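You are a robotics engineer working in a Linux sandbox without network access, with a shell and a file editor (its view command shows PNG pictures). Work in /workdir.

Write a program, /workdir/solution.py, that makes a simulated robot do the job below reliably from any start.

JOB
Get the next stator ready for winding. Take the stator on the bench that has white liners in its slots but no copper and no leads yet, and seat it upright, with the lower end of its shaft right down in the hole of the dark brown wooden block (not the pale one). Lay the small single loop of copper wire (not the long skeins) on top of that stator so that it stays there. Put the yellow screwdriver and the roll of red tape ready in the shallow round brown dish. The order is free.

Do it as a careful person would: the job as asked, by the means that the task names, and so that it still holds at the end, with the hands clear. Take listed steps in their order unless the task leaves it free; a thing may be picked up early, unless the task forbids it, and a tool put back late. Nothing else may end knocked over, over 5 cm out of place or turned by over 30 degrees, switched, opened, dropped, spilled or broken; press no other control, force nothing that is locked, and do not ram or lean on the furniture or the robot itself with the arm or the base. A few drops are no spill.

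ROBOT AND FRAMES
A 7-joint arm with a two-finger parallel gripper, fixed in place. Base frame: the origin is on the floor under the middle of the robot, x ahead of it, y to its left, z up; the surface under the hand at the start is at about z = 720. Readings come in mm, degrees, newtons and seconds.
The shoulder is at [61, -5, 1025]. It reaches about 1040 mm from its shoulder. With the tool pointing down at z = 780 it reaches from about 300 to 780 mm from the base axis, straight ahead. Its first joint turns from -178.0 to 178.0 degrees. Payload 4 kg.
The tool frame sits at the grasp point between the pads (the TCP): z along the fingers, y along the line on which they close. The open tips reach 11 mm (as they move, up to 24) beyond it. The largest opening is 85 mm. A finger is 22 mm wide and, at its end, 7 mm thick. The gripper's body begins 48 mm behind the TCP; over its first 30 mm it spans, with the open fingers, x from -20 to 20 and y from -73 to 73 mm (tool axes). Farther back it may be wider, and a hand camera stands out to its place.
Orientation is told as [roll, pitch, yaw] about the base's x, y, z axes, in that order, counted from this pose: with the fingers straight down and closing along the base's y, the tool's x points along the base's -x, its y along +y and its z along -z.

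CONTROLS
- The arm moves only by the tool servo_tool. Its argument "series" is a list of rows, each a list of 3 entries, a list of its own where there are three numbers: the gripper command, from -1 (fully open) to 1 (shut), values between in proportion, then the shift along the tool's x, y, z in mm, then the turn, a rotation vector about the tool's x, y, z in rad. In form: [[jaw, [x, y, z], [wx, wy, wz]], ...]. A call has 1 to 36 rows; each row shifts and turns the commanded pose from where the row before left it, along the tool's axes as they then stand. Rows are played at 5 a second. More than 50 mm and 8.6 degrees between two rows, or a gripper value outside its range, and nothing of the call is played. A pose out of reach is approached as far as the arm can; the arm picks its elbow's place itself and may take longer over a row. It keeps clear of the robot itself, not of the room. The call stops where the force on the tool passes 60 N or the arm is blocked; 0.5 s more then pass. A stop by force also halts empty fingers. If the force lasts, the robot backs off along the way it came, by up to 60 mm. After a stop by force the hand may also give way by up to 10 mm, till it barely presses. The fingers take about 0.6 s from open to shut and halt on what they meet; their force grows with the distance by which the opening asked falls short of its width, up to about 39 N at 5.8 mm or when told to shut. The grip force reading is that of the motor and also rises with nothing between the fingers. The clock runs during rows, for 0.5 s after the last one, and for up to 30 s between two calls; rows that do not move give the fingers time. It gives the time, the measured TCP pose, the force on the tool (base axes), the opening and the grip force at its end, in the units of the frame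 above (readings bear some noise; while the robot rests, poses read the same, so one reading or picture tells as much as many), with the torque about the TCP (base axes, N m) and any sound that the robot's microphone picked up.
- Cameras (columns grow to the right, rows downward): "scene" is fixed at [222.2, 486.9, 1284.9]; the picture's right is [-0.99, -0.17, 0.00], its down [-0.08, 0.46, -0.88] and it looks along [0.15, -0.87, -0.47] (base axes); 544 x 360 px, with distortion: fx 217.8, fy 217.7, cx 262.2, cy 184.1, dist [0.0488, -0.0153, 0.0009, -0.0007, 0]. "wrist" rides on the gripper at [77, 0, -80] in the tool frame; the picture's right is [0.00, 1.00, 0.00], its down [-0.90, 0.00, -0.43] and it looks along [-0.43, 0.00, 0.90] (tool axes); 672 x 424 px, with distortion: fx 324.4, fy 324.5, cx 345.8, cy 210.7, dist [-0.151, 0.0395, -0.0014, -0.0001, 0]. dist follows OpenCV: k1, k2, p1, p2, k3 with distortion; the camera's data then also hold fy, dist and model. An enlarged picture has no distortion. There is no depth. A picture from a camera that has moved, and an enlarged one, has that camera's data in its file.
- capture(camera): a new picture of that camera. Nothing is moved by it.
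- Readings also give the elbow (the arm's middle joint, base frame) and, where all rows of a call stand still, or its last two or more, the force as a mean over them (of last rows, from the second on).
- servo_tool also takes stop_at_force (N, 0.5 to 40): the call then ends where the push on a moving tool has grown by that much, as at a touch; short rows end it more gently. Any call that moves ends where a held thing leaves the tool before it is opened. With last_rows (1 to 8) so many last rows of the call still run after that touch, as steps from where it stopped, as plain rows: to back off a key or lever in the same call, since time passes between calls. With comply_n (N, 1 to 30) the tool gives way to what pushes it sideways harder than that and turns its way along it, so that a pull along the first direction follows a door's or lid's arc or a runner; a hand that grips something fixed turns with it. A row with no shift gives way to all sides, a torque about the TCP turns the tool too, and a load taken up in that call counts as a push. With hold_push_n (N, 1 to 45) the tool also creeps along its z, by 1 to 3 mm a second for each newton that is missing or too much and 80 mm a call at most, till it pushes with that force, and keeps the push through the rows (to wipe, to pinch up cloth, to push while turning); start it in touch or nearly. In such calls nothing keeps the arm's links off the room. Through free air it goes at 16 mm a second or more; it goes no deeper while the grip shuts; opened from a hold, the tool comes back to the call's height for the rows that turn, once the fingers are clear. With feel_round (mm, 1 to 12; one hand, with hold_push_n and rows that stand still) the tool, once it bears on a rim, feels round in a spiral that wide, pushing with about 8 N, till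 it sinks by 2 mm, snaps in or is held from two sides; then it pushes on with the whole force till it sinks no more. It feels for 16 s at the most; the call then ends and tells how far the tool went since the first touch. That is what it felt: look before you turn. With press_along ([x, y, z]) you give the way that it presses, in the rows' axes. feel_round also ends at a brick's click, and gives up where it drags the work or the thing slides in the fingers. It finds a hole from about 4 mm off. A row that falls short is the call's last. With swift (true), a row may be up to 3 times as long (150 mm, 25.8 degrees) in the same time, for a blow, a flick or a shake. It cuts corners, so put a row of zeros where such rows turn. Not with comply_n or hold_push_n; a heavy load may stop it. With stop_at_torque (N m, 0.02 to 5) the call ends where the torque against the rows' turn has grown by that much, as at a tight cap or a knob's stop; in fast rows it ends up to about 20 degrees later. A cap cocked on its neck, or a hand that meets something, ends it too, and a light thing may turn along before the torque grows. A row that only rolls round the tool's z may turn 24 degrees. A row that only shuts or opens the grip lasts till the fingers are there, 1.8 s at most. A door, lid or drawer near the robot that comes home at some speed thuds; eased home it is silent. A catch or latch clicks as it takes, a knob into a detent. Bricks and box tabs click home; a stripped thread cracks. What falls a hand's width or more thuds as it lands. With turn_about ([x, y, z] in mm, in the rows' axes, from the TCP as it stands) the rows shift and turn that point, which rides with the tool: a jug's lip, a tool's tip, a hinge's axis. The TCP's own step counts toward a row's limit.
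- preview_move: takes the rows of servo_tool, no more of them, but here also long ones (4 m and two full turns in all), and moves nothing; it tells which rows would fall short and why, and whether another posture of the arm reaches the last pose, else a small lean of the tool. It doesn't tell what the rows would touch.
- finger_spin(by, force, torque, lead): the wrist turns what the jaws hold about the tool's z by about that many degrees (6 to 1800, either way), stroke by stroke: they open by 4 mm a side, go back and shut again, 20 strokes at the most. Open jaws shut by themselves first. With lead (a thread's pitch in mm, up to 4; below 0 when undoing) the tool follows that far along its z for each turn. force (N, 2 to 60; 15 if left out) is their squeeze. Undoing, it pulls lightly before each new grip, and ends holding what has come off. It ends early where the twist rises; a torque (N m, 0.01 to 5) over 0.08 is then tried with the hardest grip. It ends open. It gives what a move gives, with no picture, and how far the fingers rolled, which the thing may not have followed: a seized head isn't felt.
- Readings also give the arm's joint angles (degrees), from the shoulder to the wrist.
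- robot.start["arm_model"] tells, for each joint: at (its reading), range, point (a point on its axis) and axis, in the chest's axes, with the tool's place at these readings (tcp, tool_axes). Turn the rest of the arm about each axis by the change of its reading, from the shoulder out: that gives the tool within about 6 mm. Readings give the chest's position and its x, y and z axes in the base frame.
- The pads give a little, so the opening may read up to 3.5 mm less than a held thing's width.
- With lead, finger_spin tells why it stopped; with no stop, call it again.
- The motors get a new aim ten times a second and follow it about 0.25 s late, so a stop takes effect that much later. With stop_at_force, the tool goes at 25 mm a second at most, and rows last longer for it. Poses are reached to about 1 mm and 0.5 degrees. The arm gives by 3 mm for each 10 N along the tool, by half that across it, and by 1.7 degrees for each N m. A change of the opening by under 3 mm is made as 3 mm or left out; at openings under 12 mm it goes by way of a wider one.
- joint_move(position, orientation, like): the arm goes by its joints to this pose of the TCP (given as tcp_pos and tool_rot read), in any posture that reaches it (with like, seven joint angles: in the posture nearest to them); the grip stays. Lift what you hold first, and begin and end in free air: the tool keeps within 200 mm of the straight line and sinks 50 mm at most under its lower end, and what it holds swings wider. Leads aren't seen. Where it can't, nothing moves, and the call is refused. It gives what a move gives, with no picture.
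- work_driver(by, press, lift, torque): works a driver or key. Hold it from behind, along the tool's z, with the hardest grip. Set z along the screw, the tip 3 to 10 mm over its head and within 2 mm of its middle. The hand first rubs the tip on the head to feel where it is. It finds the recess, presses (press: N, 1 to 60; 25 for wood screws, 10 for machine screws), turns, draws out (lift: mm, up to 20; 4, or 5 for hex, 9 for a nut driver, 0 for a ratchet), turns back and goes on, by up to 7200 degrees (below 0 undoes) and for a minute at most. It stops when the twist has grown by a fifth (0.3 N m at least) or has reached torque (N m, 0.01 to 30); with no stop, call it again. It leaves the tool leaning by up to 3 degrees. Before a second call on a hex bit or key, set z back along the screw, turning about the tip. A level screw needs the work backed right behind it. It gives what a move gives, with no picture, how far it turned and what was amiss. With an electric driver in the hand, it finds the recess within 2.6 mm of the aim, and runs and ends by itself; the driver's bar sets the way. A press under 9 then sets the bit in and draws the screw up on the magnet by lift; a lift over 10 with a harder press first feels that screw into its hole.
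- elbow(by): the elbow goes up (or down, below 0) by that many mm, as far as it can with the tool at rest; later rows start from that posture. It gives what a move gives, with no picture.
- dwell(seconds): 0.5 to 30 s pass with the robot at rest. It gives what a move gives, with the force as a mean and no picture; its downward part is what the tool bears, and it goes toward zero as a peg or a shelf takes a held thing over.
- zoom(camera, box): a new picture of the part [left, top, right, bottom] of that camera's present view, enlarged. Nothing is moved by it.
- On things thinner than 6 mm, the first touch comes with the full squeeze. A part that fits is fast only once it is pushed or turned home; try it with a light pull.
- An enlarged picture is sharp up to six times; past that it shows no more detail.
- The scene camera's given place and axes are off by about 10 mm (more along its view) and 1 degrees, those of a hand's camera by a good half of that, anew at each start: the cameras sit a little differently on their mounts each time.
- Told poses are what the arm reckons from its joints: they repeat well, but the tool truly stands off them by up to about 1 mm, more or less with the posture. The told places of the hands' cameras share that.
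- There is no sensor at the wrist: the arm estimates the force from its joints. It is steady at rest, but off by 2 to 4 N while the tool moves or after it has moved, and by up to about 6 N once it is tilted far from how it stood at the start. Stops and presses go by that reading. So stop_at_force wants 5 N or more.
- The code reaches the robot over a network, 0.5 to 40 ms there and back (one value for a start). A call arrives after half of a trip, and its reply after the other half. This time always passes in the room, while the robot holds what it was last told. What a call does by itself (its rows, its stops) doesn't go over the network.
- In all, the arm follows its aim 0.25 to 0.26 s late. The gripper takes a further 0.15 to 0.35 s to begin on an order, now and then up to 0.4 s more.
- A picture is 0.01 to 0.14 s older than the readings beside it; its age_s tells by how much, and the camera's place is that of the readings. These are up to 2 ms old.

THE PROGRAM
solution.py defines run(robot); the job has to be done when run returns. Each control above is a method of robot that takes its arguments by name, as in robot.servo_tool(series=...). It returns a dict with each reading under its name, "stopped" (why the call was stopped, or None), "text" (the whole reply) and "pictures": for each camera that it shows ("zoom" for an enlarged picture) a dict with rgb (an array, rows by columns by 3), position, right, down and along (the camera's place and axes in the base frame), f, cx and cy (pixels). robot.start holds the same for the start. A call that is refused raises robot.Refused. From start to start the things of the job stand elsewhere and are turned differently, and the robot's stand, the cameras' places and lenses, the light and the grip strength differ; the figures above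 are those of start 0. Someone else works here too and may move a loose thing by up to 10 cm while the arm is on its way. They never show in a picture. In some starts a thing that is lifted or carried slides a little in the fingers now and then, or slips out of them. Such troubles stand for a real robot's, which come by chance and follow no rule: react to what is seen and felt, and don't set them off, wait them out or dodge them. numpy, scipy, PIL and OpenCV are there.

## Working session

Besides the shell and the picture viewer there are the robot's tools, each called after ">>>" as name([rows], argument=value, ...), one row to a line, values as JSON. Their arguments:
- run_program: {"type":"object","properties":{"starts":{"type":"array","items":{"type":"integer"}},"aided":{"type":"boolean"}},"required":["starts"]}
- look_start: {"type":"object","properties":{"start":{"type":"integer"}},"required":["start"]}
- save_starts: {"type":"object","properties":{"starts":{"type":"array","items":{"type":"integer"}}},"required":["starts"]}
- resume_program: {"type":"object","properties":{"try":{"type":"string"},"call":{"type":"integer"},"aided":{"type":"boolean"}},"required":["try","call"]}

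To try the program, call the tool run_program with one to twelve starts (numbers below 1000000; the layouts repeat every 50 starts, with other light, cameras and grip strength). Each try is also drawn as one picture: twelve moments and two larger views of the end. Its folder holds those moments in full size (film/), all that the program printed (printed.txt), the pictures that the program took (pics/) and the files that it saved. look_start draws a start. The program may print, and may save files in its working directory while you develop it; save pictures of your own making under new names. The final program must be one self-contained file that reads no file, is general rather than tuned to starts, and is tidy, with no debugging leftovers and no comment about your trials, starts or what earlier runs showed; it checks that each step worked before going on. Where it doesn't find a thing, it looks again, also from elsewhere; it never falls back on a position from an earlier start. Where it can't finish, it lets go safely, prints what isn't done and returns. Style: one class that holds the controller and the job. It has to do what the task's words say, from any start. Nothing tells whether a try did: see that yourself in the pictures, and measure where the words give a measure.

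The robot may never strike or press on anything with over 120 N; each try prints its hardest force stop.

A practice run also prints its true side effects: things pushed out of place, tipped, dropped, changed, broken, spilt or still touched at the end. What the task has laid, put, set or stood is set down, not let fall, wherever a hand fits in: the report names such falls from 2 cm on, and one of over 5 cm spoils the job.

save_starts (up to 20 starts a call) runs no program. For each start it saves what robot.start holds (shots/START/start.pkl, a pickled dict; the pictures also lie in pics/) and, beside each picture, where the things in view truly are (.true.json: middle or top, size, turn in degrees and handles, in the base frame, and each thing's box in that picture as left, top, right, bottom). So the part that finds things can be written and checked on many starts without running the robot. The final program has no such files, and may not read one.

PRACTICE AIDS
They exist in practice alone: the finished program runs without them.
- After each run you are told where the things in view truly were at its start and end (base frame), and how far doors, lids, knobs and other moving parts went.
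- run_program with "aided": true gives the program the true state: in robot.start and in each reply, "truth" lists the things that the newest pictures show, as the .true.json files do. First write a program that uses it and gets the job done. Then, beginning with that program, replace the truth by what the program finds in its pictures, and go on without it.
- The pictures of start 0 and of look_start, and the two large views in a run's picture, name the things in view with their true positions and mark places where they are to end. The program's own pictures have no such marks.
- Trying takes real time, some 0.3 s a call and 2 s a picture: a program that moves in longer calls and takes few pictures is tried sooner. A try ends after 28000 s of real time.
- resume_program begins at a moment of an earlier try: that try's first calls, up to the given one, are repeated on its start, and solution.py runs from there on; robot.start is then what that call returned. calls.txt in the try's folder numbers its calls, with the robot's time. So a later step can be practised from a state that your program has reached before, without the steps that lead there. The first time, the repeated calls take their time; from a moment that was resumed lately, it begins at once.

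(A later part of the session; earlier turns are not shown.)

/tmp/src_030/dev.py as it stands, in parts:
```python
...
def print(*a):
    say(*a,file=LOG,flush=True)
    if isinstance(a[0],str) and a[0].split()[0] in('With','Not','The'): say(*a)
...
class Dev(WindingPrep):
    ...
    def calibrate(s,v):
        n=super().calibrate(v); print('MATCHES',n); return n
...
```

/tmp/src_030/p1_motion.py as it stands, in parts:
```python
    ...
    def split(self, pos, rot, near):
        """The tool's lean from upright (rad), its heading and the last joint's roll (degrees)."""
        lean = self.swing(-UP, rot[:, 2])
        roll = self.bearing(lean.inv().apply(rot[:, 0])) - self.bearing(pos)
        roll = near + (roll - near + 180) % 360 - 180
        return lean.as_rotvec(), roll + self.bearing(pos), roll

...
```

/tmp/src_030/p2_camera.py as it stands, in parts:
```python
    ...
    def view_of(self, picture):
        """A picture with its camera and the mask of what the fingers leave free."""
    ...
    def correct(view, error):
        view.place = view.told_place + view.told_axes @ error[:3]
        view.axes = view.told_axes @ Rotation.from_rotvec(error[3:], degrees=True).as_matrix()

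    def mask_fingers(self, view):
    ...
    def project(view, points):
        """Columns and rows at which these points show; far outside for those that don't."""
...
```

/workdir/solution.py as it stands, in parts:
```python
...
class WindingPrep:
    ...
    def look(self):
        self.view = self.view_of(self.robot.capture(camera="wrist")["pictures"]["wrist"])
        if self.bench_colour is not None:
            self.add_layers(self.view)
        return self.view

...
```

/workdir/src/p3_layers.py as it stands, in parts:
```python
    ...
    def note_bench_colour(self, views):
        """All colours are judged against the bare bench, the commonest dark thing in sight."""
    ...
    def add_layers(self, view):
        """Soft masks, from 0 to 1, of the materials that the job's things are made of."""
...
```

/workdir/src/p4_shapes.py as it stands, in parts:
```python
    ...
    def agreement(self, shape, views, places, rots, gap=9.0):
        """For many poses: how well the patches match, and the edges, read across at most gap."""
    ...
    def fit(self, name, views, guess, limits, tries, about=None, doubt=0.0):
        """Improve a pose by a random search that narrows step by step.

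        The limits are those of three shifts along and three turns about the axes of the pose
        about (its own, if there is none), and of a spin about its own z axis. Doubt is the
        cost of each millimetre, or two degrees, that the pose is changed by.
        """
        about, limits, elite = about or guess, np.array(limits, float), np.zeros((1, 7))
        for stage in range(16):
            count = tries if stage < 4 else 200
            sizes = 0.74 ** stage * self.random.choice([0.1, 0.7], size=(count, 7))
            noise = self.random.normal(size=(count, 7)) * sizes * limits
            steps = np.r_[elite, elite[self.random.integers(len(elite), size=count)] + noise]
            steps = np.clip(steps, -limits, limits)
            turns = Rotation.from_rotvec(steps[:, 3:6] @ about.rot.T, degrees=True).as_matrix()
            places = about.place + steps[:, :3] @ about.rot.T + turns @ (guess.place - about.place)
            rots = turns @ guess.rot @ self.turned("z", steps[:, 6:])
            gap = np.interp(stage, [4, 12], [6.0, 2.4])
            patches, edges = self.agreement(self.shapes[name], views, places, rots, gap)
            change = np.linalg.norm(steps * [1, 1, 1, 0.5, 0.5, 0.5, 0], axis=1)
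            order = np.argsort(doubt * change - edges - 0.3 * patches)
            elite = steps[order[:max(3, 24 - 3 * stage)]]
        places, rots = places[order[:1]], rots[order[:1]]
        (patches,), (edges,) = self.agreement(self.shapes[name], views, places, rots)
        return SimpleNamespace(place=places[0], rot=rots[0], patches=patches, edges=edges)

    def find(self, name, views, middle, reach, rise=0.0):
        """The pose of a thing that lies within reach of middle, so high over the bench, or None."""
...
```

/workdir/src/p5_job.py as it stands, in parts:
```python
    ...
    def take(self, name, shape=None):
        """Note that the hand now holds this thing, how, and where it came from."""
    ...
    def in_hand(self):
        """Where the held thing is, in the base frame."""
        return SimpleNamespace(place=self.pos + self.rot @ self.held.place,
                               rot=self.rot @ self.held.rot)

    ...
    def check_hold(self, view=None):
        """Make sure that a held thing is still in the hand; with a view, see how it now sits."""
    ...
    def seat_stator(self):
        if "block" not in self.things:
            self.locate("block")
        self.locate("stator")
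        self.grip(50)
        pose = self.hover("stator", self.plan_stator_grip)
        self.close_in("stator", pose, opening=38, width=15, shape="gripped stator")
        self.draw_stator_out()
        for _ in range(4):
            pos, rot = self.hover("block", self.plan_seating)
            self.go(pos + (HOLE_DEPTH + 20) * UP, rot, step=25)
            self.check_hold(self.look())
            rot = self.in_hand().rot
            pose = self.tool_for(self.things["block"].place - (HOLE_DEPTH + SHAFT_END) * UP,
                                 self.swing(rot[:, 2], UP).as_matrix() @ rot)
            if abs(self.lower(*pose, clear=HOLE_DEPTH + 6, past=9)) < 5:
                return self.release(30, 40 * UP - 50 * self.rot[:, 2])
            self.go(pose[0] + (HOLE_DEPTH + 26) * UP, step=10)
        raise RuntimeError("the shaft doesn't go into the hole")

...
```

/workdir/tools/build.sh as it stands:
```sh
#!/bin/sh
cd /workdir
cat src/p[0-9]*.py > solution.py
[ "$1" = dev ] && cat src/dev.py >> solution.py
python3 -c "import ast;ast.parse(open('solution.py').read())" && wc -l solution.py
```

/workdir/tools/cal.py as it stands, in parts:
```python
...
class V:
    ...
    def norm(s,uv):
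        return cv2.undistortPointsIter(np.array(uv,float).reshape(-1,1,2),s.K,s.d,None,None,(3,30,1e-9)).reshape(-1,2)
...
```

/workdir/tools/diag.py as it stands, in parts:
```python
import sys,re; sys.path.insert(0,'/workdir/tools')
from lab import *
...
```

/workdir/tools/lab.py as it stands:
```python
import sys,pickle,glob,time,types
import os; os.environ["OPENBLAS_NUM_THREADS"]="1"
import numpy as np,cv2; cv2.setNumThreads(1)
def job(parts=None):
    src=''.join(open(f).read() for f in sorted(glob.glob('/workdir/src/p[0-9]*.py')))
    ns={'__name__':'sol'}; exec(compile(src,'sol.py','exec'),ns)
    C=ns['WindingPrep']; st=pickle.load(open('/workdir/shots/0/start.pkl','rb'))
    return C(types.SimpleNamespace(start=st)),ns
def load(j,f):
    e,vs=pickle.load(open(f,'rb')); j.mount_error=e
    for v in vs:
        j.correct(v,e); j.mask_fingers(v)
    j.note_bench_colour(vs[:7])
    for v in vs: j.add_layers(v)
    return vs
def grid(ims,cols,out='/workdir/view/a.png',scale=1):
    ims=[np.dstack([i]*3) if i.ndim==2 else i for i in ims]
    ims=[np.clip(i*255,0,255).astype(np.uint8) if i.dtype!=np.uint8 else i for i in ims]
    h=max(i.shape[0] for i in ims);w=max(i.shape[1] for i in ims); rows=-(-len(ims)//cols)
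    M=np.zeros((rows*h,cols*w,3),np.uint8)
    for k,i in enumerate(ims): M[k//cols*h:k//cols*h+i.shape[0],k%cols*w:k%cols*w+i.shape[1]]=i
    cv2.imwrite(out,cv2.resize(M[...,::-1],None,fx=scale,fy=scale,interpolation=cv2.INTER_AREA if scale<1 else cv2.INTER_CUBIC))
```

View /workdir/view/a.png

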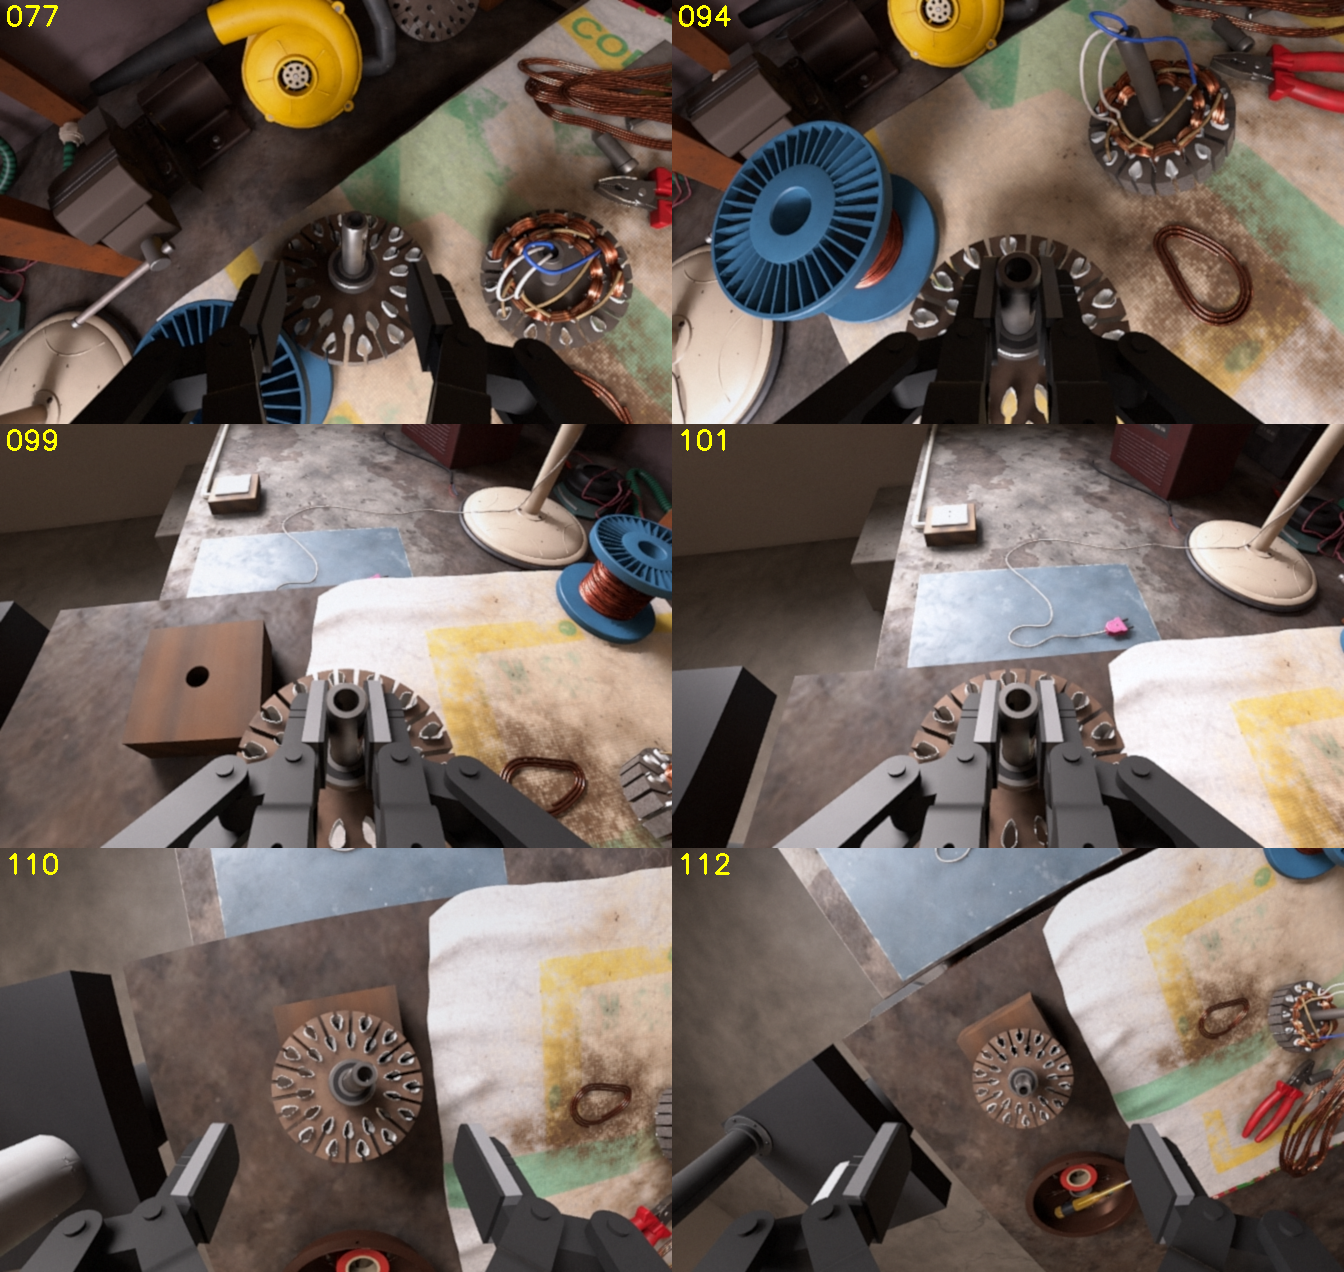

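```bash
cd /workdir && cp solution.py /tmp/solution_038.py && cp -r src /tmp/src_038 && tools/build.sh dev && cat >> solution.py <<'E'
_seat=Dev.seat_stator
def _s(s):
    _seat(s); s.look(); raise SystemError('stop')
Dev.seat_stator=_s
E
```

```text
1159 solution.py
```

>>> run_program(starts=[129], aided=true)

```text
start 129: the program ran to its end; ended at 165 s after 83 calls; force stops 0; side effects: none; picture: runs/039_start129/film.png
truly, at the start (base frame, mm): taped screwdriver middle [706.0, -168.0, 729.0], turned 21.0 degrees; ceiling fan cover middle [394.0, -218.0, 740.0], turned 171.0 degrees; insulating tape middle [397.0, -482.0, 729.0], turned -57.0 degrees; lined stator middle [909.0, 34.0, 776.0], turned -81.0 degrees; dark varnishing stand bore top [430.0, 80.0, 744.0], turned -90.0 degrees; small copper coil middle [714.0, -33.0, 723.0]; pliers handle middle [756.0, -221.0, 730.0], turned to -0.0 degrees (shut 0.0, open 32.0); pliers middle [775.0, -236.0, 730.0], turned 38.0 degrees; flowered oilcloth middle [761.0, -107.0, 720.0], its own corners [[549.0, 186.0, 720.0], [566.0, -407.0, 720.0], [978.0, -413.0, 720.0], [985.0, 195.0, 720.0]], 100% lying open; dark varnishing stand middle [430.0, 80.0, 742.0], turned -90.0 degrees; woven sack middle [757.0, -93.0, 721.0], its own corners [[537.0, 196.0, 721.0], [558.0, -381.0, 722.0], [982.0, -398.0, 721.0], [995.0, 216.0, 721.0]], 100% lying open; stator lead middle [827.0, -63.0, 825.0]
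truly, at the end (base frame, mm): taped screwdriver middle [421.0, -229.0, 751.0], turned -60.0 degrees; ceiling fan cover middle [394.0, -218.0, 740.0], turned 172.0 degrees; insulating tape middle [383.0, -258.0, 733.0], turned -54.0 degrees; lined stator middle [431.0, 80.0, 802.0], turned 38.0 degrees; dark varnishing stand bore top [430.0, 80.0, 744.0], turned -90.0 degrees; small copper coil middle [714.0, -33.0, 723.0]; stator bearing middle [431.0, 80.0, 799.0], turned to -0.0 degrees (shut 0.0, open 360.0); dark varnishing stand middle [430.0, 80.0, 742.0], turned -90.0 degrees; tool drawer middle [410.0, -101.0, 586.0], slid to 0.0 (shut 0.0, open 320.0); woven sack middle [757.0, -93.0, 721.0], its own corners [[537.0, 196.0, 721.0], [558.0, -381.0, 722.0], [982.0, -398.0, 721.0], [995.0, 216.0, 721.0]], 100% lying open; flowered oilcloth middle [761.0, -107.0, 720.0], its own corners [[549.0, 186.0, 720.0], [566.0, -407.0, 720.0], [978.0, -413.0, 720.0], [985.0, 194.0, 720.0]], 100% lying open; stator lead middle [827.0, -63.0, 825.0]; half-wound stator middle [820.0, -68.0, 778.0], turned -91.0 degrees
truly, parts that move: pliers handle turns from 0 (shut) to 32 (open) degrees: -0 at the start, -0 to -0 on the way, -0 at the end; stator bearing turns from 0 (shut) to 360 (open) degrees: 0 at the start, 0 to 0 on the way, -0 at the end; tape drawer slides from 0 (shut) to 320 (open) mm: 0 at the start, 0 to 0 on the way, 0 at the end; tool drawer slides from 0 (shut) to 320 (open) mm: 0 at the start, 0 to 0 on the way, 0 at the end
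Traceback (most recent call last):
  File "solution.py", line 1157, in run
    try: j.work()
         ~~~~~~^^
  File "solution.py", line 1093, in work
    self.see_to(name, step, look_first=unseen)
    ~~~~~~~~~~~^^^^^^^^^^^^^^^^^^^^^^^^^^^^^^^
  File "solution.py", line 1083, in see_to
    return self.persist(name, attempt)
           ~~~~~~~~~~~~^^^^^^^^^^^^^^^
  File "solution.py", line 1064, in persist
    if attempt(count):
       ~~~~~~~^^^^^^^
  File "solution.py", line 1080, in attempt
    step()
    ~~~~^^
  File "solution.py", line 1162, in _s
    _seat(s); s.look(); raise SystemError('stop')
                        ^^^^^^^^^^^^^^^^^^^^^^^^^
SystemError: stop
```

```bash
cd /workdir && sed -n '/NOTE stator/,$p' runs/039_start129/log.txt | tail -62 | cut -c1-210
```

```text
  #44 LOOK 11 hover
HOLD screwdriver [ 0.5  0.1 19.3] moved [0.3 0.1 0.6] turned [-1.8 -3.3  0.1] e0.66
NOTE dish (array([ 394.1, -217.8,  760. ]), 'yaw 0 tilt 0.0 p0.70 e0.72')
  #45 servo t=96 [ 400.3 -193.8  791.4] [ -2.  15. 120.] op 18.4 F [ 1.  -0.7  1.1] q [-17  31  10 130  25   6 -60] 
  #46 servo t=98 [ 400.  -193.9  764.2] [ -2.  15. 120.] op 18.4 F [-1.6 -0.6  0. ] q [-14  36  13 131  24   0 -60] 
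LOWER -2.3
  #47 servo t=99 [ 400.  -194.   764.3] [ -2.  15. 120.] op 32.8 F [-1.4 -0.7  0.5] q [-14  36  13 131  24   0 -60] 
  #48 servo t=101 [ 400.3 -193.7  824.9] [ -2.  15. 120.] op 32.8 F [ 0.1 -1.3  1.3] q [-20  25   5 129  23  13 -57] 
  #49 servo t=103 [ 400.3 -193.7  824.7] [ -2.  15. 120.] op 85.1 F [ 0.2 -1.3  1.3] q [-20  25   5 129  23  13 -57] 
  #50 servo t=104 [ 391.2 -212.7  928.7] [ -0.  16. 120.] op 85.1 F [ 1.8 -2.8  1.5] q [-31  12  -5 120  16  36 -46] 
      truth taped screwdriver [421.0, -229.0, 751.0] -60.0 32
  #51 LOOK 12 overlook
NOTE dish (array([ 394.2, -218.8,  760. ]), 'yaw 0 tilt 0.0 p0.72 e0.80')
NOTE screwdriver (array([ 405.3, -200.2,  747. ]), 'yaw -60 tilt 0.8 p0.78 e0.71')
CONFIRM screwdriver True 
  #52 servo t=107 [ 391.2 -212.6  928.4] [ -0.  16. 120.] op 85.1 F [ 1.8 -2.7  1.4] q [-31  12  -5 120  16  36 -46] 
  #53 servo t=110 [857.5  37.2 917.6] [  0.  30. 180.] op 85.1 F [ 0.1 -0.2  0.3] q [ -4  56 -21  51  27  46 -17] 
  #54 servo t=111 [856.6  38.9 920.1] [  -0.   30. -180.] op 85.1 F [0.8 0.1 0.5] q [ -5  56 -22  52  27  46 -17] 
  #55 LOOK 13 overlook
NOTE stator (array([906. ,  38.5, 760.4]), 'yaw -2 tilt 18.4 p0.85 e0.70')
  #56 servo t=114 [856.6  38.9 919.8] [  -0.   30. -180.] op 50.4 F [0.7 0.3 0.3] q [ -5  56 -22  52  27  46 -17] 
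  #57 servo t=116 [876.   45.6 882.8] [-11.  43. 135.] op 50.4 F [ 1.  -0.2  1.9] q [ 18  59  12  57  32  35 -78] 
  #58 LOOK 14 hover
NOTE stator (array([906.2,  39.1, 758.9]), 'yaw -1 tilt 18.0 p0.76 e0.66')
  #59 servo t=119 [876.   45.3 883. ] [-11.  43. 135.] op 38.4 F [ 1.  -0.2  1.8] q [ 18  59  12  57  33  35 -78] 
  #60 servo t=121 [888.9  40.3 832.1] [-11.  43. 135.] op 38.4 F [ 0.5 -0.8  1.9] q [ 18  65  13  54  35  33 -81] 
  #61 servo t=123 [912.3  25.8 804.1] [-11.  43. 135.] op 38.4 F [ 1.2 -0.5  1.3] q [ 15  70  11  47  34  34 -78] 
  #62 servo t=124 [912.   26.1 804. ] [-11.  43. 135.] op 14.1 F [1.3 0.4 2. ] q [ 15  70  11  47  34  33 -78] 
  #63 servo t=126 [892.5  27.6 804.7] [-11.  43. 135.] op 14.1 F [ 1.5 -0.6 -6. ] q [ 17  67  14  54  35  30 -82] 
  #64 servo t=127 [872.7  30.9 804.8] [-11.  43. 136.] op 14.1 F [ 1.4 -0.5 -7.6] q [ 19  65  16  61  36  27 -85] 
  #65 servo t=128 [852.8  34.4 805.3] [-10.  43. 136.] op 14.1 F [  1.1  -1.1 -10. ] q [ 22  63  19  66  36  24 -88] 
  #66 servo t=131 [835.1  43.5 814.6] [-11.  44. 135.] op 14.1 F [  0.1  -0.8 -11.5] q [ 24  61  21  71  36  23 -90] 
  #67 servo t=132 [815.1  47.1 816.8] [-11.  43. 135.] op 14.1 F [  1.4   0.  -10.7] q [ 27  59  23  76  37  21 -92] 
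  #68 servo t=133 [797.1  56.1 818.3] [-11.  43. 135.] op 14.1 F [  1.9  -0.5 -10.8] q [ 30  58  26  80  37  19 -94] 
  #69 servo t=135 [780.9  67.6 820.3] [-11.  43. 135.] op 14.1 F [  2.3  -0.9 -10.6] q [ 33  57  28  83  37  18 -96] 
  #70 servo t=137 [761.7  74.6 822.6] [-11.  43. 135.] op 14.1 F [  1.3  -2.  -10.2] q [ 36  56  30  87  37  16 -98] 
  #71 servo t=138 [761.9  74.9 838.4] [-11.  43. 135.] op 14.1 F [ 0.8 -0.9 -9.2] q [ 35  54  29  86  38  18 -98] 
      truth lined stator [762.0, 81.0, 802.0] -82.0 8
      truth stator bearing [763.0, 81.0, 799.0] None None
  #72 LOOK 15 draw_stator_out
HOLD stator [-39.6   0.1  35.6] moved [ 0.9  0.1 11.3] turned [-1.1 14.2  0.7] e0.53
  #73 servo t=142 [761.6  76.3 875.6] [-11.  43. 135.] op 14.1 F [ 1.3  0.1 -8.9] q [ 34  49  26  86  38  22 -94] 
  #74 servo t=148 [545.3 -13.8 881.5] [ -0.  46. -97.] op 14.1 F [  0.   -0.3 -10.3] q [-63  76 -82  90  32  62  73] 
  #75 servo t=149 [545.5 -11.7 882.9] [ -0.  45. -97.] op 14.1 F [ -0.3   0.3 -11.3] q [-62  75 -81  90  32  62  72] 
      truth lined stator [545.0, -14.0, 846.0] 38.0 1
      truth stator bearing [545.0, -14.0, 843.0] None None
  #76 LOOK 16 hover
HOLD stator [-39.8   0.3  36.3] moved [-0.1  0.2  0.7] turned [0.  0.8 0. ] e0.56
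NOTE block (array([430.3,  79.5, 765. ]), 'yaw -1 tilt 0.0 p0.80 e0.62')
  #77 servo t=155 [430.9  82.9 877.5] [ -0.  45. -97.] op 14.1 F [ 0.3 -0.1 -9.5] q [-67  68 -81 119  35  40  59] 
      truth lined stator [430.0, 81.0, 841.0] 38.0 1
      truth stator bearing [430.0, 81.0, 837.0] None None
  #78 LOOK 17 seat_stator
HOLD stator [-39.8   0.3  36.3] moved [ 0.  0. -0.] turned [-0.  0. -0.] e0.40
  #79 servo t=159 [430.8  81.6 862.7] [ -0.  45. -97.] op 14.1 F [ -0.8  -1.2 -10.5] q [-66  69 -79 119  36  38  59] 
  #80 servo t=162 [430.8  81.9 838.9] [ -0.  45. -97.] op 14.1 F [  0.    0.2 -10.7] q [-65  71 -75 120  39  35  60] stopped in row 11: the force on the tool changed by as much as was asked; the commanded pose 
LOWER 1.8
  #81 servo t=163 [430.3  82.3 838.8] [ -0.  45. -97.] op 44.5 F [-1.1  0.   0.8] q [-65  71 -75 120  39  35  60] 
  #82 servo t=165 [426.5  46.8 914.4] [ -0.  45. -97.] op 44.5 F [0.9 0.1 1.6] q [-72  66 -86 115  30  49  62] 
      truth lined stator [431.0, 80.0, 802.0] 38.0 0
      truth stator bearing [431.0, 80.0, 799.0] None None
  #83 LOOK 18 _s
```

```bash
cd /workdir && cat > tools/replay.py <<'E'
import sys,json; sys.path.insert(0,'/workdir/tools')
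from lab import *
from types import SimpleNamespace as NS
np.set_printoptions(precision=1,suppress=True,linewidth=200)
def views_from(j,run,openings={},upto=10**9):
    fs=sorted(glob.glob('/workdir/runs/%s/pics/*_wrist.png'%run))[1:]
    s=json.load(open('/workdir/runs/%s/pics/000_wrist.json'%run))
    A=np.array([[0,1,0],[-0.90,0,-0.43],[-0.43,0,0.90]]).T; u,_,v=np.linalg.svd(A); A=u@v
    st=pickle.load(open('/workdir/shots/0/start.pkl','rb')); p=st['pictures']['wrist']
    A=j.rot.T@np.column_stack([p[k] for k in('right','down','along')]); out={}
    for f in fs:
        k=int(f.split('/')[-1][:3])
        if k>upto: break
        p=json.load(open(f[:-3]+'json')); p['rgb']=cv2.imread(f)[...,::-1].copy()
        R=np.column_stack([p[k] for k in('right','down','along')])@np.linalg.inv(A); u,_,v=np.linalg.svd(R); j.rot=u@v
        j.pos=np.array(p['position'])-j.rot@j.lens_place; j.opening=openings.get(k,85)
        out[k]=j.view_of(p)
    vs=list(out.values()); print('matches',j.calibrate(vs[:7]),j.mount_error)
    for v in vs: j.correct(v,j.mount_error); j.mask_fingers(v)
    j.note_bench_colour(vs[:7])
    for v in vs: j.add_layers(v)
    return out
E
cat > /tmp/t1.py <<'E'
import sys; sys.path.insert(0,'/workdir/tools')
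from replay import *
j,ns=job(); V=views_from(j,'038_start129',{77:50.4,94:14.1,99:14.1,101:14.1},upto=115)
R=ns['Rotation']
for k in (77,94,99,101): print(k,V[k].pos,'lean %.1f'%np.degrees(np.arccos(-V[k].rot[2,2])),V[k].rot[:,2])
for seed in range(3):
    j.random=np.random.default_rng(seed); j.held=None
    t=j.find('stator',[V[77]],np.array([906,38,760.]),60); print('stator',t.place,t.rot[:,2],t.edges)
    v=V[77]; gp=v.pos+60*v.rot[:,2]-[0,0,35]
    j.pos,j.rot,j.opening=gp,v.rot,14.1; j.things['stator']=t; j.take('stator','gripped stator'); print(' held',j.held.place)
    for k in (94,99,101):
        v=V[k]; j.pos,j.rot=v.pos,v.rot; r0=j.held.rot; fits=[]; of=type(j).fit
        j.fit=lambda *a,**kw:(fits.append(of(j,*a,**kw)),fits[-1])[1]
        j.check_hold(v); del j.fit
        h=j.in_hand(); print('  ',k,j.held.place,'turned',np.degrees(R.from_matrix(j.held.rot@r0.T).as_rotvec()),'world',h.place,'axis',h.rot[:,2]*57.3,'end',h.place-38.3*h.rot[:,2],' '.join('%.2f'%f.edges for f in fits))
    b=j.find('block',[V[99]],np.array([430,80,765.]),130); print(' block',b.place,b.edges)
for k in (110,112):
    j.held=None
    for rise in (25,45):
        t=j.find('stator',[V[k]],np.array([430,80,765.]),70,rise); print(k,rise,t and (t.place,t.edges,t.patches))
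E
time python /tmp/t1.py
```

```text
matches 1898 [-0.5  0.4 -9.2  0.5  0.1 -0. ]
77 [875.1  46.8 883.9] lean 44.1 [ 0.6 -0.3 -0.7]
94 [762.1  75.7 840.5] lean 44.7 [ 0.6 -0.3 -0.7]
99 [545.1 -21.5 889.2] lean 59.9 [ 0.1  0.9 -0.5]
101 [428.4  70.4 886.5] lean 62.8 [ 0.1  0.9 -0.5]
stator [904.6  40.1 761.3] [ 0.2 -0.3  0.9] 0.64630705
 held [-41.    0.   23.1]
   94 [-47.6   0.2  37.1] turned [-1.1  0.8  0.7] world [760.2  87.1 781.2] axis [  7.9 -15.6  54.6] end [755.   97.5 744.8] 0.44 0.44 0.44 0.44 0.44 0.44 0.27 0.27
   99 [-52.4  -0.1  35.3] turned [-0.7 -2.7 -0.4] world [545.9 -17.2 826.2] axis [-0.4  2.9 57.2] end [546.2 -19.2 787.9] 0.31 0.31 0.31 0.30 0.23 0.29 0.22 0.21
   101 [-52.4   0.2  35.8] turned [0.2 0.3 0.5] world [430.   78.1 823.6] axis [-0.4 -0.3 57.3] end [430.3  78.3 785.3] 0.23 0.23 0.23 0.21 0.23 0.23 0.23 0.21
 block [430.7  77.9 765. ] 0.61547875
stator [904.8  40.2 760.3] [ 0.1 -0.3  0.9] 0.64486974
 held [-41.7   0.   24. ]
   94 [-47.5   0.1  37.1] turned [-1.2  0.7  0.6] world [760.3  87.1 781.3] axis [  7.9 -15.6  54.6] end [755.   97.5 744.8] 0.44 0.44 0.44 0.44 0.44 0.44 0.27 0.27
   99 [-52.3  -0.1  35.3] turned [-0.6 -2.8 -0.3] world [545.8 -17.2 826.2] axis [-0.4  3.  57.2] end [546.1 -19.2 788. ] 0.31 0.31 0.31 0.30 0.24 0.30 0.22 0.22
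   101 [-52.3   0.2  35.8] turned [-0.   0.1  0.2] world [430.   78.1 823.7] axis [-0.6  0.  57.3] end [430.4  78.1 785.4] 0.23 0.23 0.23 0.21 0.23 0.23 0.23 0.22
 block [430.7  78.  765. ] 0.61632514
stator [904.9  40.3 759.3] [ 0.1 -0.3  1. ] 0.6431105
 held [-42.3   0.   24.7]
   94 [-47.8   0.2  37.3] turned [-0.7 -0.4  0.9] world [760.3  87.1 781. ] axis [  8.  -15.6  54.6] end [754.9  97.5 744.5] 0.44 0.44 0.44 0.43 0.44 0.44 0.26 0.27
   99 [-52.3  -0.1  35.3] turned [-0.7 -2.7 -0.2] world [545.8 -17.2 826.2] axis [-0.4  2.9 57.2] end [546.1 -19.1 787.9] 0.31 0.31 0.31 0.30 0.29 0.24 0.22 0.22
   101 [-52.3   0.3  35.8] turned [0.1 0.1 0.4] world [430.   78.1 823.6] axis [-0.4 -0.1 57.3] end [430.3  78.2 785.4] 0.23 0.23 0.23 0.21 0.22 0.23 0.22 0.22
 block [430.7  77.9 765. ] 0.61541045
110 25 None
110 45 (array([431.3,  63.8, 806.2]), np.float32(0.58975846), np.float32(0.6947429))
112 25 None
112 45 (array([432.3,  65.3, 807.6]), np.float32(0.40451548), np.float32(0.7572194))
real	0m46.370s
user	0m43.783s
sys	0m2.425s
```

```bash
cd /workdir && cat > /tmp/t2.py <<'E'
import sys; sys.path.insert(0,'/workdir/tools')
from replay import *
j,ns=job(); V=views_from(j,'038_start129',{77:50.4,94:14.1,99:14.1,101:14.1},upto=115)
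pickle.dump((j.mount_error,[NS(**{a:b for a,b in vars(v).items() if a not in('free','layers')},label=str(k)) for k,v in V.items()]),open('runs/038_start129/views.pkl','wb'))
def crop(v,place=None,rot=None):
    im=cv2.resize(v.rgb[190:424,190:500],None,fx=2,fy=2,interpolation=cv2.INTER_CUBIC); im=(255*(im/255.)**0.7).astype(np.uint8)
    if place is not None:
        for e in j.shapes['gripped stator'].edges:
            c,r=j.project(v,(place+e[2]@rot.T)[None])
            for x,y in zip(c[0],r[0]): cv2.circle(im,(int((x-190+.5)*2),int((y-190+.5)*2)),1,(0,255,0),-1)
    return im
ims=[]
t=j.find('stator',[V[77]],np.array([906,38,760.]),60); v=V[77]; gp=v.pos+60*v.rot[:,2]-[0,0,35]
j.pos,j.rot,j.opening=gp,v.rot,14.1; j.things['stator']=t; j.take('stator','gripped stator')
for k in (94,99,101):
    v=V[k]; j.pos,j.rot=v.pos,v.rot; j.check_hold(v); h=j.in_hand(); ims.append(crop(v,h.place,h.rot))
e,vs=pickle.load(open('runs/039_start129/views.pkl','rb'))
ims=[x for a,k in zip(ims,(15,16,17)) for x in (a,crop(vs[k]))]
grid(ims,2)
E
python /tmp/t2.py
```

```text
matches 1898 [-0.5  0.4 -9.2  0.5  0.1 -0. ]
```

View /workdir/view/a.png

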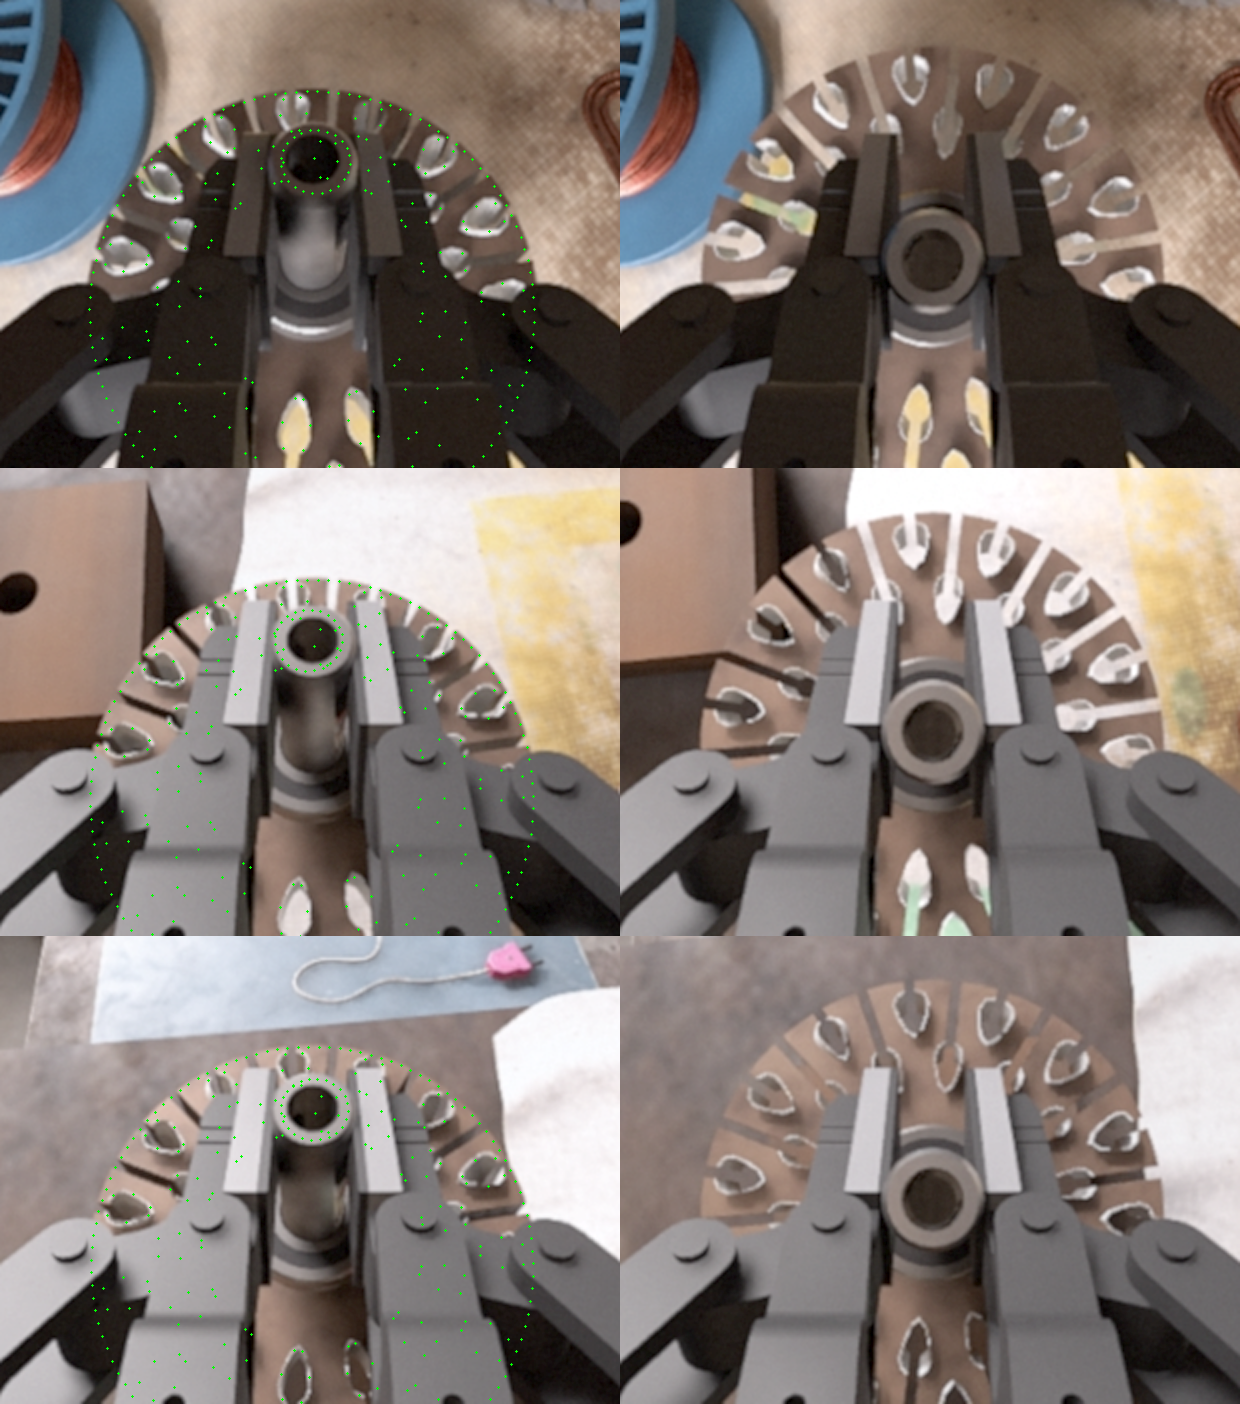

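```bash
cd /workdir && cat > solution.py <<'E'
def run(robot):
    s=robot.start
    print(s.get('text'))
    for cam in ('wrist','scene'):
        r=robot.capture(camera=cam)
        print([t for t in r.get('truth') or [] if 'lined' in t['name']])
    robot.zoom(camera='scene',box=[170,90,290,180])
E
```

```text
(no output)
```

>>> resume_program(try="038_start129", call=83, aided=true)

```text
start 129: the program ran to its end; ended at 168 s after 3 calls; force stops 0; side effects: stator lined is still touched; picture: runs/040_start129/film.png
truly, at the start (base frame, mm): taped screwdriver middle [706.0, -168.0, 729.0], turned 21.0 degrees; ceiling fan cover middle [394.0, -218.0, 740.0], turned 171.0 degrees; insulating tape middle [397.0, -482.0, 729.0], turned -57.0 degrees; lined stator middle [909.0, 34.0, 776.0], turned -81.0 degrees; dark varnishing stand bore top [430.0, 80.0, 744.0], turned -90.0 degrees; small copper coil middle [714.0, -33.0, 723.0]; pliers handle middle [756.0, -221.0, 730.0], turned to -0.0 degrees (shut 0.0, open 32.0); pliers middle [775.0, -236.0, 730.0], turned 38.0 degrees; flowered oilcloth middle [761.0, -107.0, 720.0], its own corners [[549.0, 186.0, 720.0], [566.0, -407.0, 720.0], [978.0, -413.0, 720.0], [985.0, 195.0, 720.0]], 100% lying open; dark varnishing stand middle [430.0, 80.0, 742.0], turned -90.0 degrees; woven sack middle [757.0, -93.0, 721.0], its own corners [[537.0, 196.0, 721.0], [558.0, -381.0, 722.0], [982.0, -398.0, 721.0], [995.0, 216.0, 721.0]], 100% lying open; stator lead middle [827.0, -63.0, 825.0]
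truly, at the end (base frame, mm): taped screwdriver middle [422.0, -229.0, 751.0], turned 15.0 degrees; ceiling fan cover middle [394.0, -218.0, 740.0], turned 171.0 degrees; insulating tape middle [406.0, -179.0, 733.0], turned -59.0 degrees; lined stator middle [428.0, 62.0, 822.0], turned 38.0 degrees; dark varnishing stand bore top [430.0, 80.0, 744.0], turned -90.0 degrees; small copper coil middle [714.0, -33.0, 723.0]; stator bearing middle [428.0, 61.0, 819.0], turned to 0.2 degrees (shut 0.0, open 360.0); dark varnishing stand middle [430.0, 80.0, 742.0], turned -90.0 degrees; tool drawer middle [410.0, -101.0, 586.0], slid to 0.0 (shut 0.0, open 320.0); woven sack middle [757.0, -93.0, 721.0], its own corners [[537.0, 196.0, 721.0], [558.0, -381.0, 722.0], [982.0, -397.0, 721.0], [995.0, 215.0, 721.0]], 100% lying open; flowered oilcloth middle [761.0, -107.0, 720.0], its own corners [[549.0, 186.0, 720.0], [566.0, -407.0, 720.0], [978.0, -412.0, 720.0], [985.0, 193.0, 720.0]], 100% lying open; stator lead middle [827.0, -63.0, 825.0]; half-wound stator middle [820.0, -68.0, 778.0], turned -91.0 degrees
truly, parts that move: pliers handle turns from 0 (shut) to 32 (open) degrees: -0 at the start, -0 to -0 on the way, -0 at the end; stator bearing turns from 0 (shut) to 360 (open) degrees: 0 at the start, 0 to 0.2 on the way, 0.2 at the end; tape drawer slides from 0 (shut) to 320 (open) mm: 0 at the start, 0 to 0 on the way, 0 at the end; tool drawer slides from 0 (shut) to 320 (open) mm: 0 at the start, 0 to 0 on the way, 0 at the end
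time_s: 167.7
tcp_pos: [429.5, 61.0, 870.3]
tool_rot: [-3.3, 51.6, -99.1]
ft_force: [-0.6, 0.7, -7.4]
wrist_torque: [0.03, 0.27, 0.09]
opening: 14.4
gripper_force: 37.9
joint angles: [-71.3, 80.6, -85.4, 115.4, 38.7, 48.3, 59.8]
elbow: [182.1, -396.1, 1100.1]
joints allow a turn about the tool's z of: [330.0, -150.0]
chest position: [0.1, 0.2, 1024.9]
chest axes: [[1.0, 0.0, -0.0001], [0.0, 1.0, 0.0], [0.0001, 0.0, 1.0]]
stopped in row 12: the force on the tool changed by as much as was asked; the commanded pose now lies on the row's line, as far along as the tool got
[{'name': 'lined stator', 'centre': [428.0, 62.0, 822.0], 'size': [123.0, 123.0, 114.0], 'yaw': 38.0, 'tilt': 12, 'foot_top_z': [749.0, 895.0]}]
[{'name': 'lined stator', 'centre': [428.0, 62.0, 822.0], 'size': [123.0, 123.0, 114.0], 'yaw': 38.0, 'tilt': 12, 'foot_top_z': [749.0, 895.0]}]
```

```bash
cd /workdir && cp /tmp/solution_038.py solution.py && ls runs/*/views.pkl | wc -l && cat > /tmp/t3.py <<'E'
import sys; sys.path.insert(0,'/workdir/tools')
from replay import *
j,ns=job()
out=[]
for f in sorted(glob.glob('runs/0[23]*/views.pkl')):
    r=f.split('/')[1]
    if int(r[:3])<24 or r.startswith('038'): continue
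    try: e,vs=pickle.load(open(f,'rb'))
    except Exception as x: print(f,x); continue
    hv=[(k,v) for k,v in enumerate(vs) if getattr(v,'held',None) and v.held.name=='stator']
    if not hv: continue
    j.mount_error=e
    for v in vs[:7]: j.correct(v,e); j.mask_fingers(v)
    j.note_bench_colour(vs[:7])
    for k,v in hv:
        out.append(NS(run=r,k=k,err=e,bench=j.bench_colour,view=v))
print(len(out)); pickle.dump(out,open('/tmp/held.pkl','wb'))
E
python /tmp/t3.py; grep -h "HOLD stator" runs/03[0-7]*/log.txt | sed 's/.*e//' | sort | awk '{a[NR]=$1} END{print NR, a[1],a[2],a[3],a[int(NR*.1)],a[int(NR/2)],a[NR]}'
cat > /tmp/t4.py <<'E'
import sys; sys.path.insert(0,'/workdir/tools')
from replay import *
j,ns=job(); vs=load(j,'runs/038_start129/views.pkl'); ims=[]
for v in vs:
    if v.label in('99','101'):
        c=np.s_[190:424,190:500]; L=v.layers
        ims+=[v.rgb[c],(L['pale'][c]+1.5)/4,(L['light'][c]+1.5)/4,v.free[c]]
grid(ims,4,scale=1.2)
E
python /tmp/t4.py
```

```text
127
180
133 0.24 0.24 0.25 0.30 0.42 0.60
```

View /workdir/view/a.png

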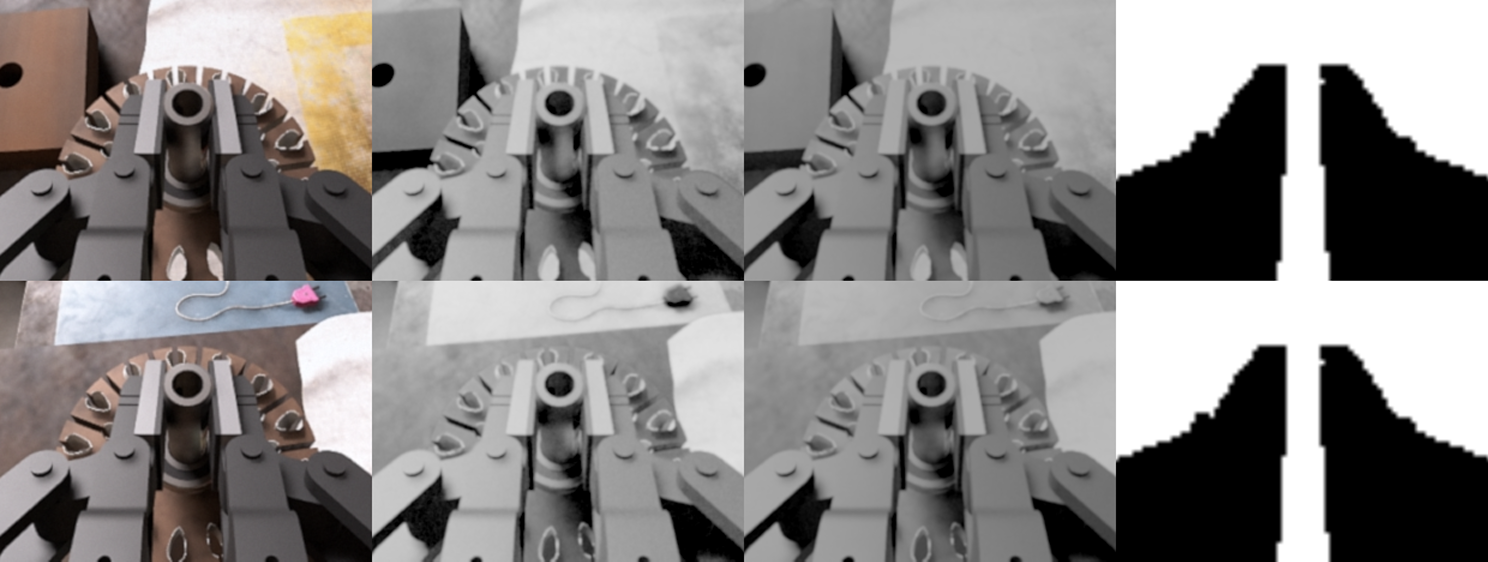

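```bash
cd /workdir && cat > tools/hb.py <<'E'
import sys; sys.path.insert(0,'/workdir/tools')
from replay import *
from scipy.spatial.transform import Rotation as R
def prep(j,c):
    v=c.view; j.mount_error=c.err; j.bench_colour=c.bench; j.correct(v,c.err); j.mask_fingers(v); j.add_layers(v)
    j.pos,j.rot,j.opening=v.pos,v.rot,v.opening; j.held=NS(**vars(v.held)); j.held.gone=False; j.held.width=v.opening; return v
def done(v): del v.layers,v.free
def end(t): return t.place-38.3*t.rot[:,2]
def optima(j,v,ref,n=10,name='gripped stator'):
    tool=NS(place=j.pos+8*j.rot[:,2],rot=j.rot); out=[]
    for s in np.linspace(-6,36,n):
        g=NS(place=ref.place-s*ref.rot[:,2],rot=ref.rot)
        out.append(j.fit(name,[v],g,[16,1.5,16,2,35,2,14],1500,tool,doubt=0.003))
    return out
E
cat > /tmp/t5.py <<'E'
import sys; sys.path.insert(0,'/workdir/tools')
from hb import *
j,ns=job(); C=pickle.load(open('/tmp/held.pkl','rb'))
e,vs=pickle.load(open('runs/038_start129/views.pkl','rb')); load(j,'runs/038_start129/views.pkl')
j.mount_error=e
for v in vs:
    if v.label in('94','99','101'):
        pl,a={'94':([-47.6,0.2,37.1],61),'99':([-52.4,0,35.3],63),'101':([-52.4,0.2,35.8],63)}[v.label]
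        v.held=NS(name='stator',shape='gripped stator',place=np.array(pl),rot=R.from_euler('y',180-a,degrees=True).as_matrix())
        C.append(NS(run='038_start129',k=int(v.label),err=e,bench=j.bench_colour,view=v))
part=int(sys.argv[1]); out=[]
for c in C[part::2]:
    v=prep(j,c)
    try: j.check_hold(v)
    except RuntimeError as x: print(c.run,c.k,x); done(v); continue
    ref=j.in_hand(); p,e=j.agreement(j.shapes['gripped stator'],[v],ref.place[None],ref.rot[None]); c.ref=ref; c.e=e[0]
    c.false=[t for t in optima(j,v,ref,8) if np.linalg.norm(end(t)-end(ref))>6]
    print(c.run,c.k,j.held.place,'%.2f'%c.e,'false %.2f'%max([t.edges for t in c.false],default=0),flush=True); done(v); out.append(c)
pickle.dump(out,open('/tmp/held%d.pkl'%part,'wb'))
E
(time python /tmp/t5.py 0 > /tmp/h0.txt) 2>&1 | grep real & python /tmp/t5.py 1 > /tmp/h1.txt; wait; cat /tmp/h0.txt /tmp/h1.txt | awk '/false/{print $(NF-2)-$NF, $0; next}{print -1,$0}' | sort -g | head -40
```

```text
real	8m47.991s
0 038_start129 101 [-52.5   0.1  36.2] 0.23 false 0.23
0.02 025_start67 17 [-41.4   1.1  24.2] 0.26 false 0.24
0.03 032_start87 21 [-40.4   0.1  22.6] 0.28 false 0.25
0.03 033_start107 22 [-40.4   0.2  23.2] 0.26 false 0.23
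0.03 035_start112 42 [-42.3   1.   23.4] 0.24 false 0.21
0.03 035_start117 21 [-41.8   0.7  21. ] 0.25 false 0.22
0.03 036_start118 17 [-40.8   1.3  23.1] 0.28 false 0.25
0.03 037_start127 21 [-41.1   0.8  22.9] 0.26 false 0.23
0.04 033_start107 20 [-40.5  -0.2  23.3] 0.28 false 0.24
0.04 033_start107 21 [-40.5   0.1  23.1] 0.35 false 0.31
0.04 034_start112 45 [-41.9   0.8  25.9] 0.27 false 0.23
0.04 035_start116 21 [-42.6   1.1  21.3] 0.27 false 0.23
0.04 037_start125 17 [-39.3  -0.6  24. ] 0.30 false 0.26
0.05 024_start61 17 [-41.1  -0.2  24. ] 0.41 false 0.36
0.05 024_start61 18 [-41.1  -0.   24. ] 0.30 false 0.25
0.05 024_start65 16 [-39.4   0.5  25. ] 0.37 false 0.32
0.05 024_start65 17 [-39.5   0.6  24.7] 0.28 false 0.23
0.05 025_start67 16 [-41.2   0.9  24.4] 0.35 false 0.30
0.05 028_start73 17 [-41.2   0.4  24.7] 0.27 false 0.22
0.05 032_start88 22 [-40.3   0.4  22.6] 0.28 false 0.23
0.05 034_start108 17 [-42.1  -0.1  28. ] 0.30 false 0.25
0.05 035_start112 41 [-42.4   1.   23. ] 0.32 false 0.27
0.05 035_start117 20 [-41.8   0.8  20.9] 0.30 false 0.25
0.05 036_start118 16 [-40.7   1.1  23. ] 0.40 false 0.35
0.05 037_start128 17 [-41.3  -0.4  23.5] 0.29 false 0.24
0.06 028_start73 16 [-41.3   0.4  24.6] 0.37 false 0.31
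0.06 031_start86 15 [-40.7  -0.4  23.9] 0.35 false 0.29
0.06 031_start86 20 [-37.8   0.2  27.1] 0.38 false 0.32
0.06 032_start88 20 [-40.1   0.6  22.9] 0.36 false 0.30
0.06 033_start102 21 [-44.7   1.   28.1] 0.37 false 0.31
0.06 033_start102 22 [-48.1   0.6  27.3] 0.24 false 0.18
0.06 034_start108 16 [-39.9  -0.3  27.4] 0.41 false 0.35
0.06 034_start112 44 [-41.7   1.1  25.9] 0.36 false 0.30
0.06 035_start112 40 [-41.7   0.1  23.2] 0.37 false 0.31
0.06 035_start116 20 [-42.7   0.9  21.3] 0.37 false 0.31
0.06 036_start121 17 [-39.3   0.3  24.3] 0.31 false 0.25
0.06 036_start122 16 [-40.3   0.1  25.6] 0.38 false 0.32
0.06 036_start122 17 [-40.4   0.3  25.2] 0.30 false 0.24
0.06 037_start127 20 [-41.    0.9  23.5] 0.38 false 0.32
0.07 031_start100 20 [-39.2   0.9  23.2] 0.34 false 0.27
```

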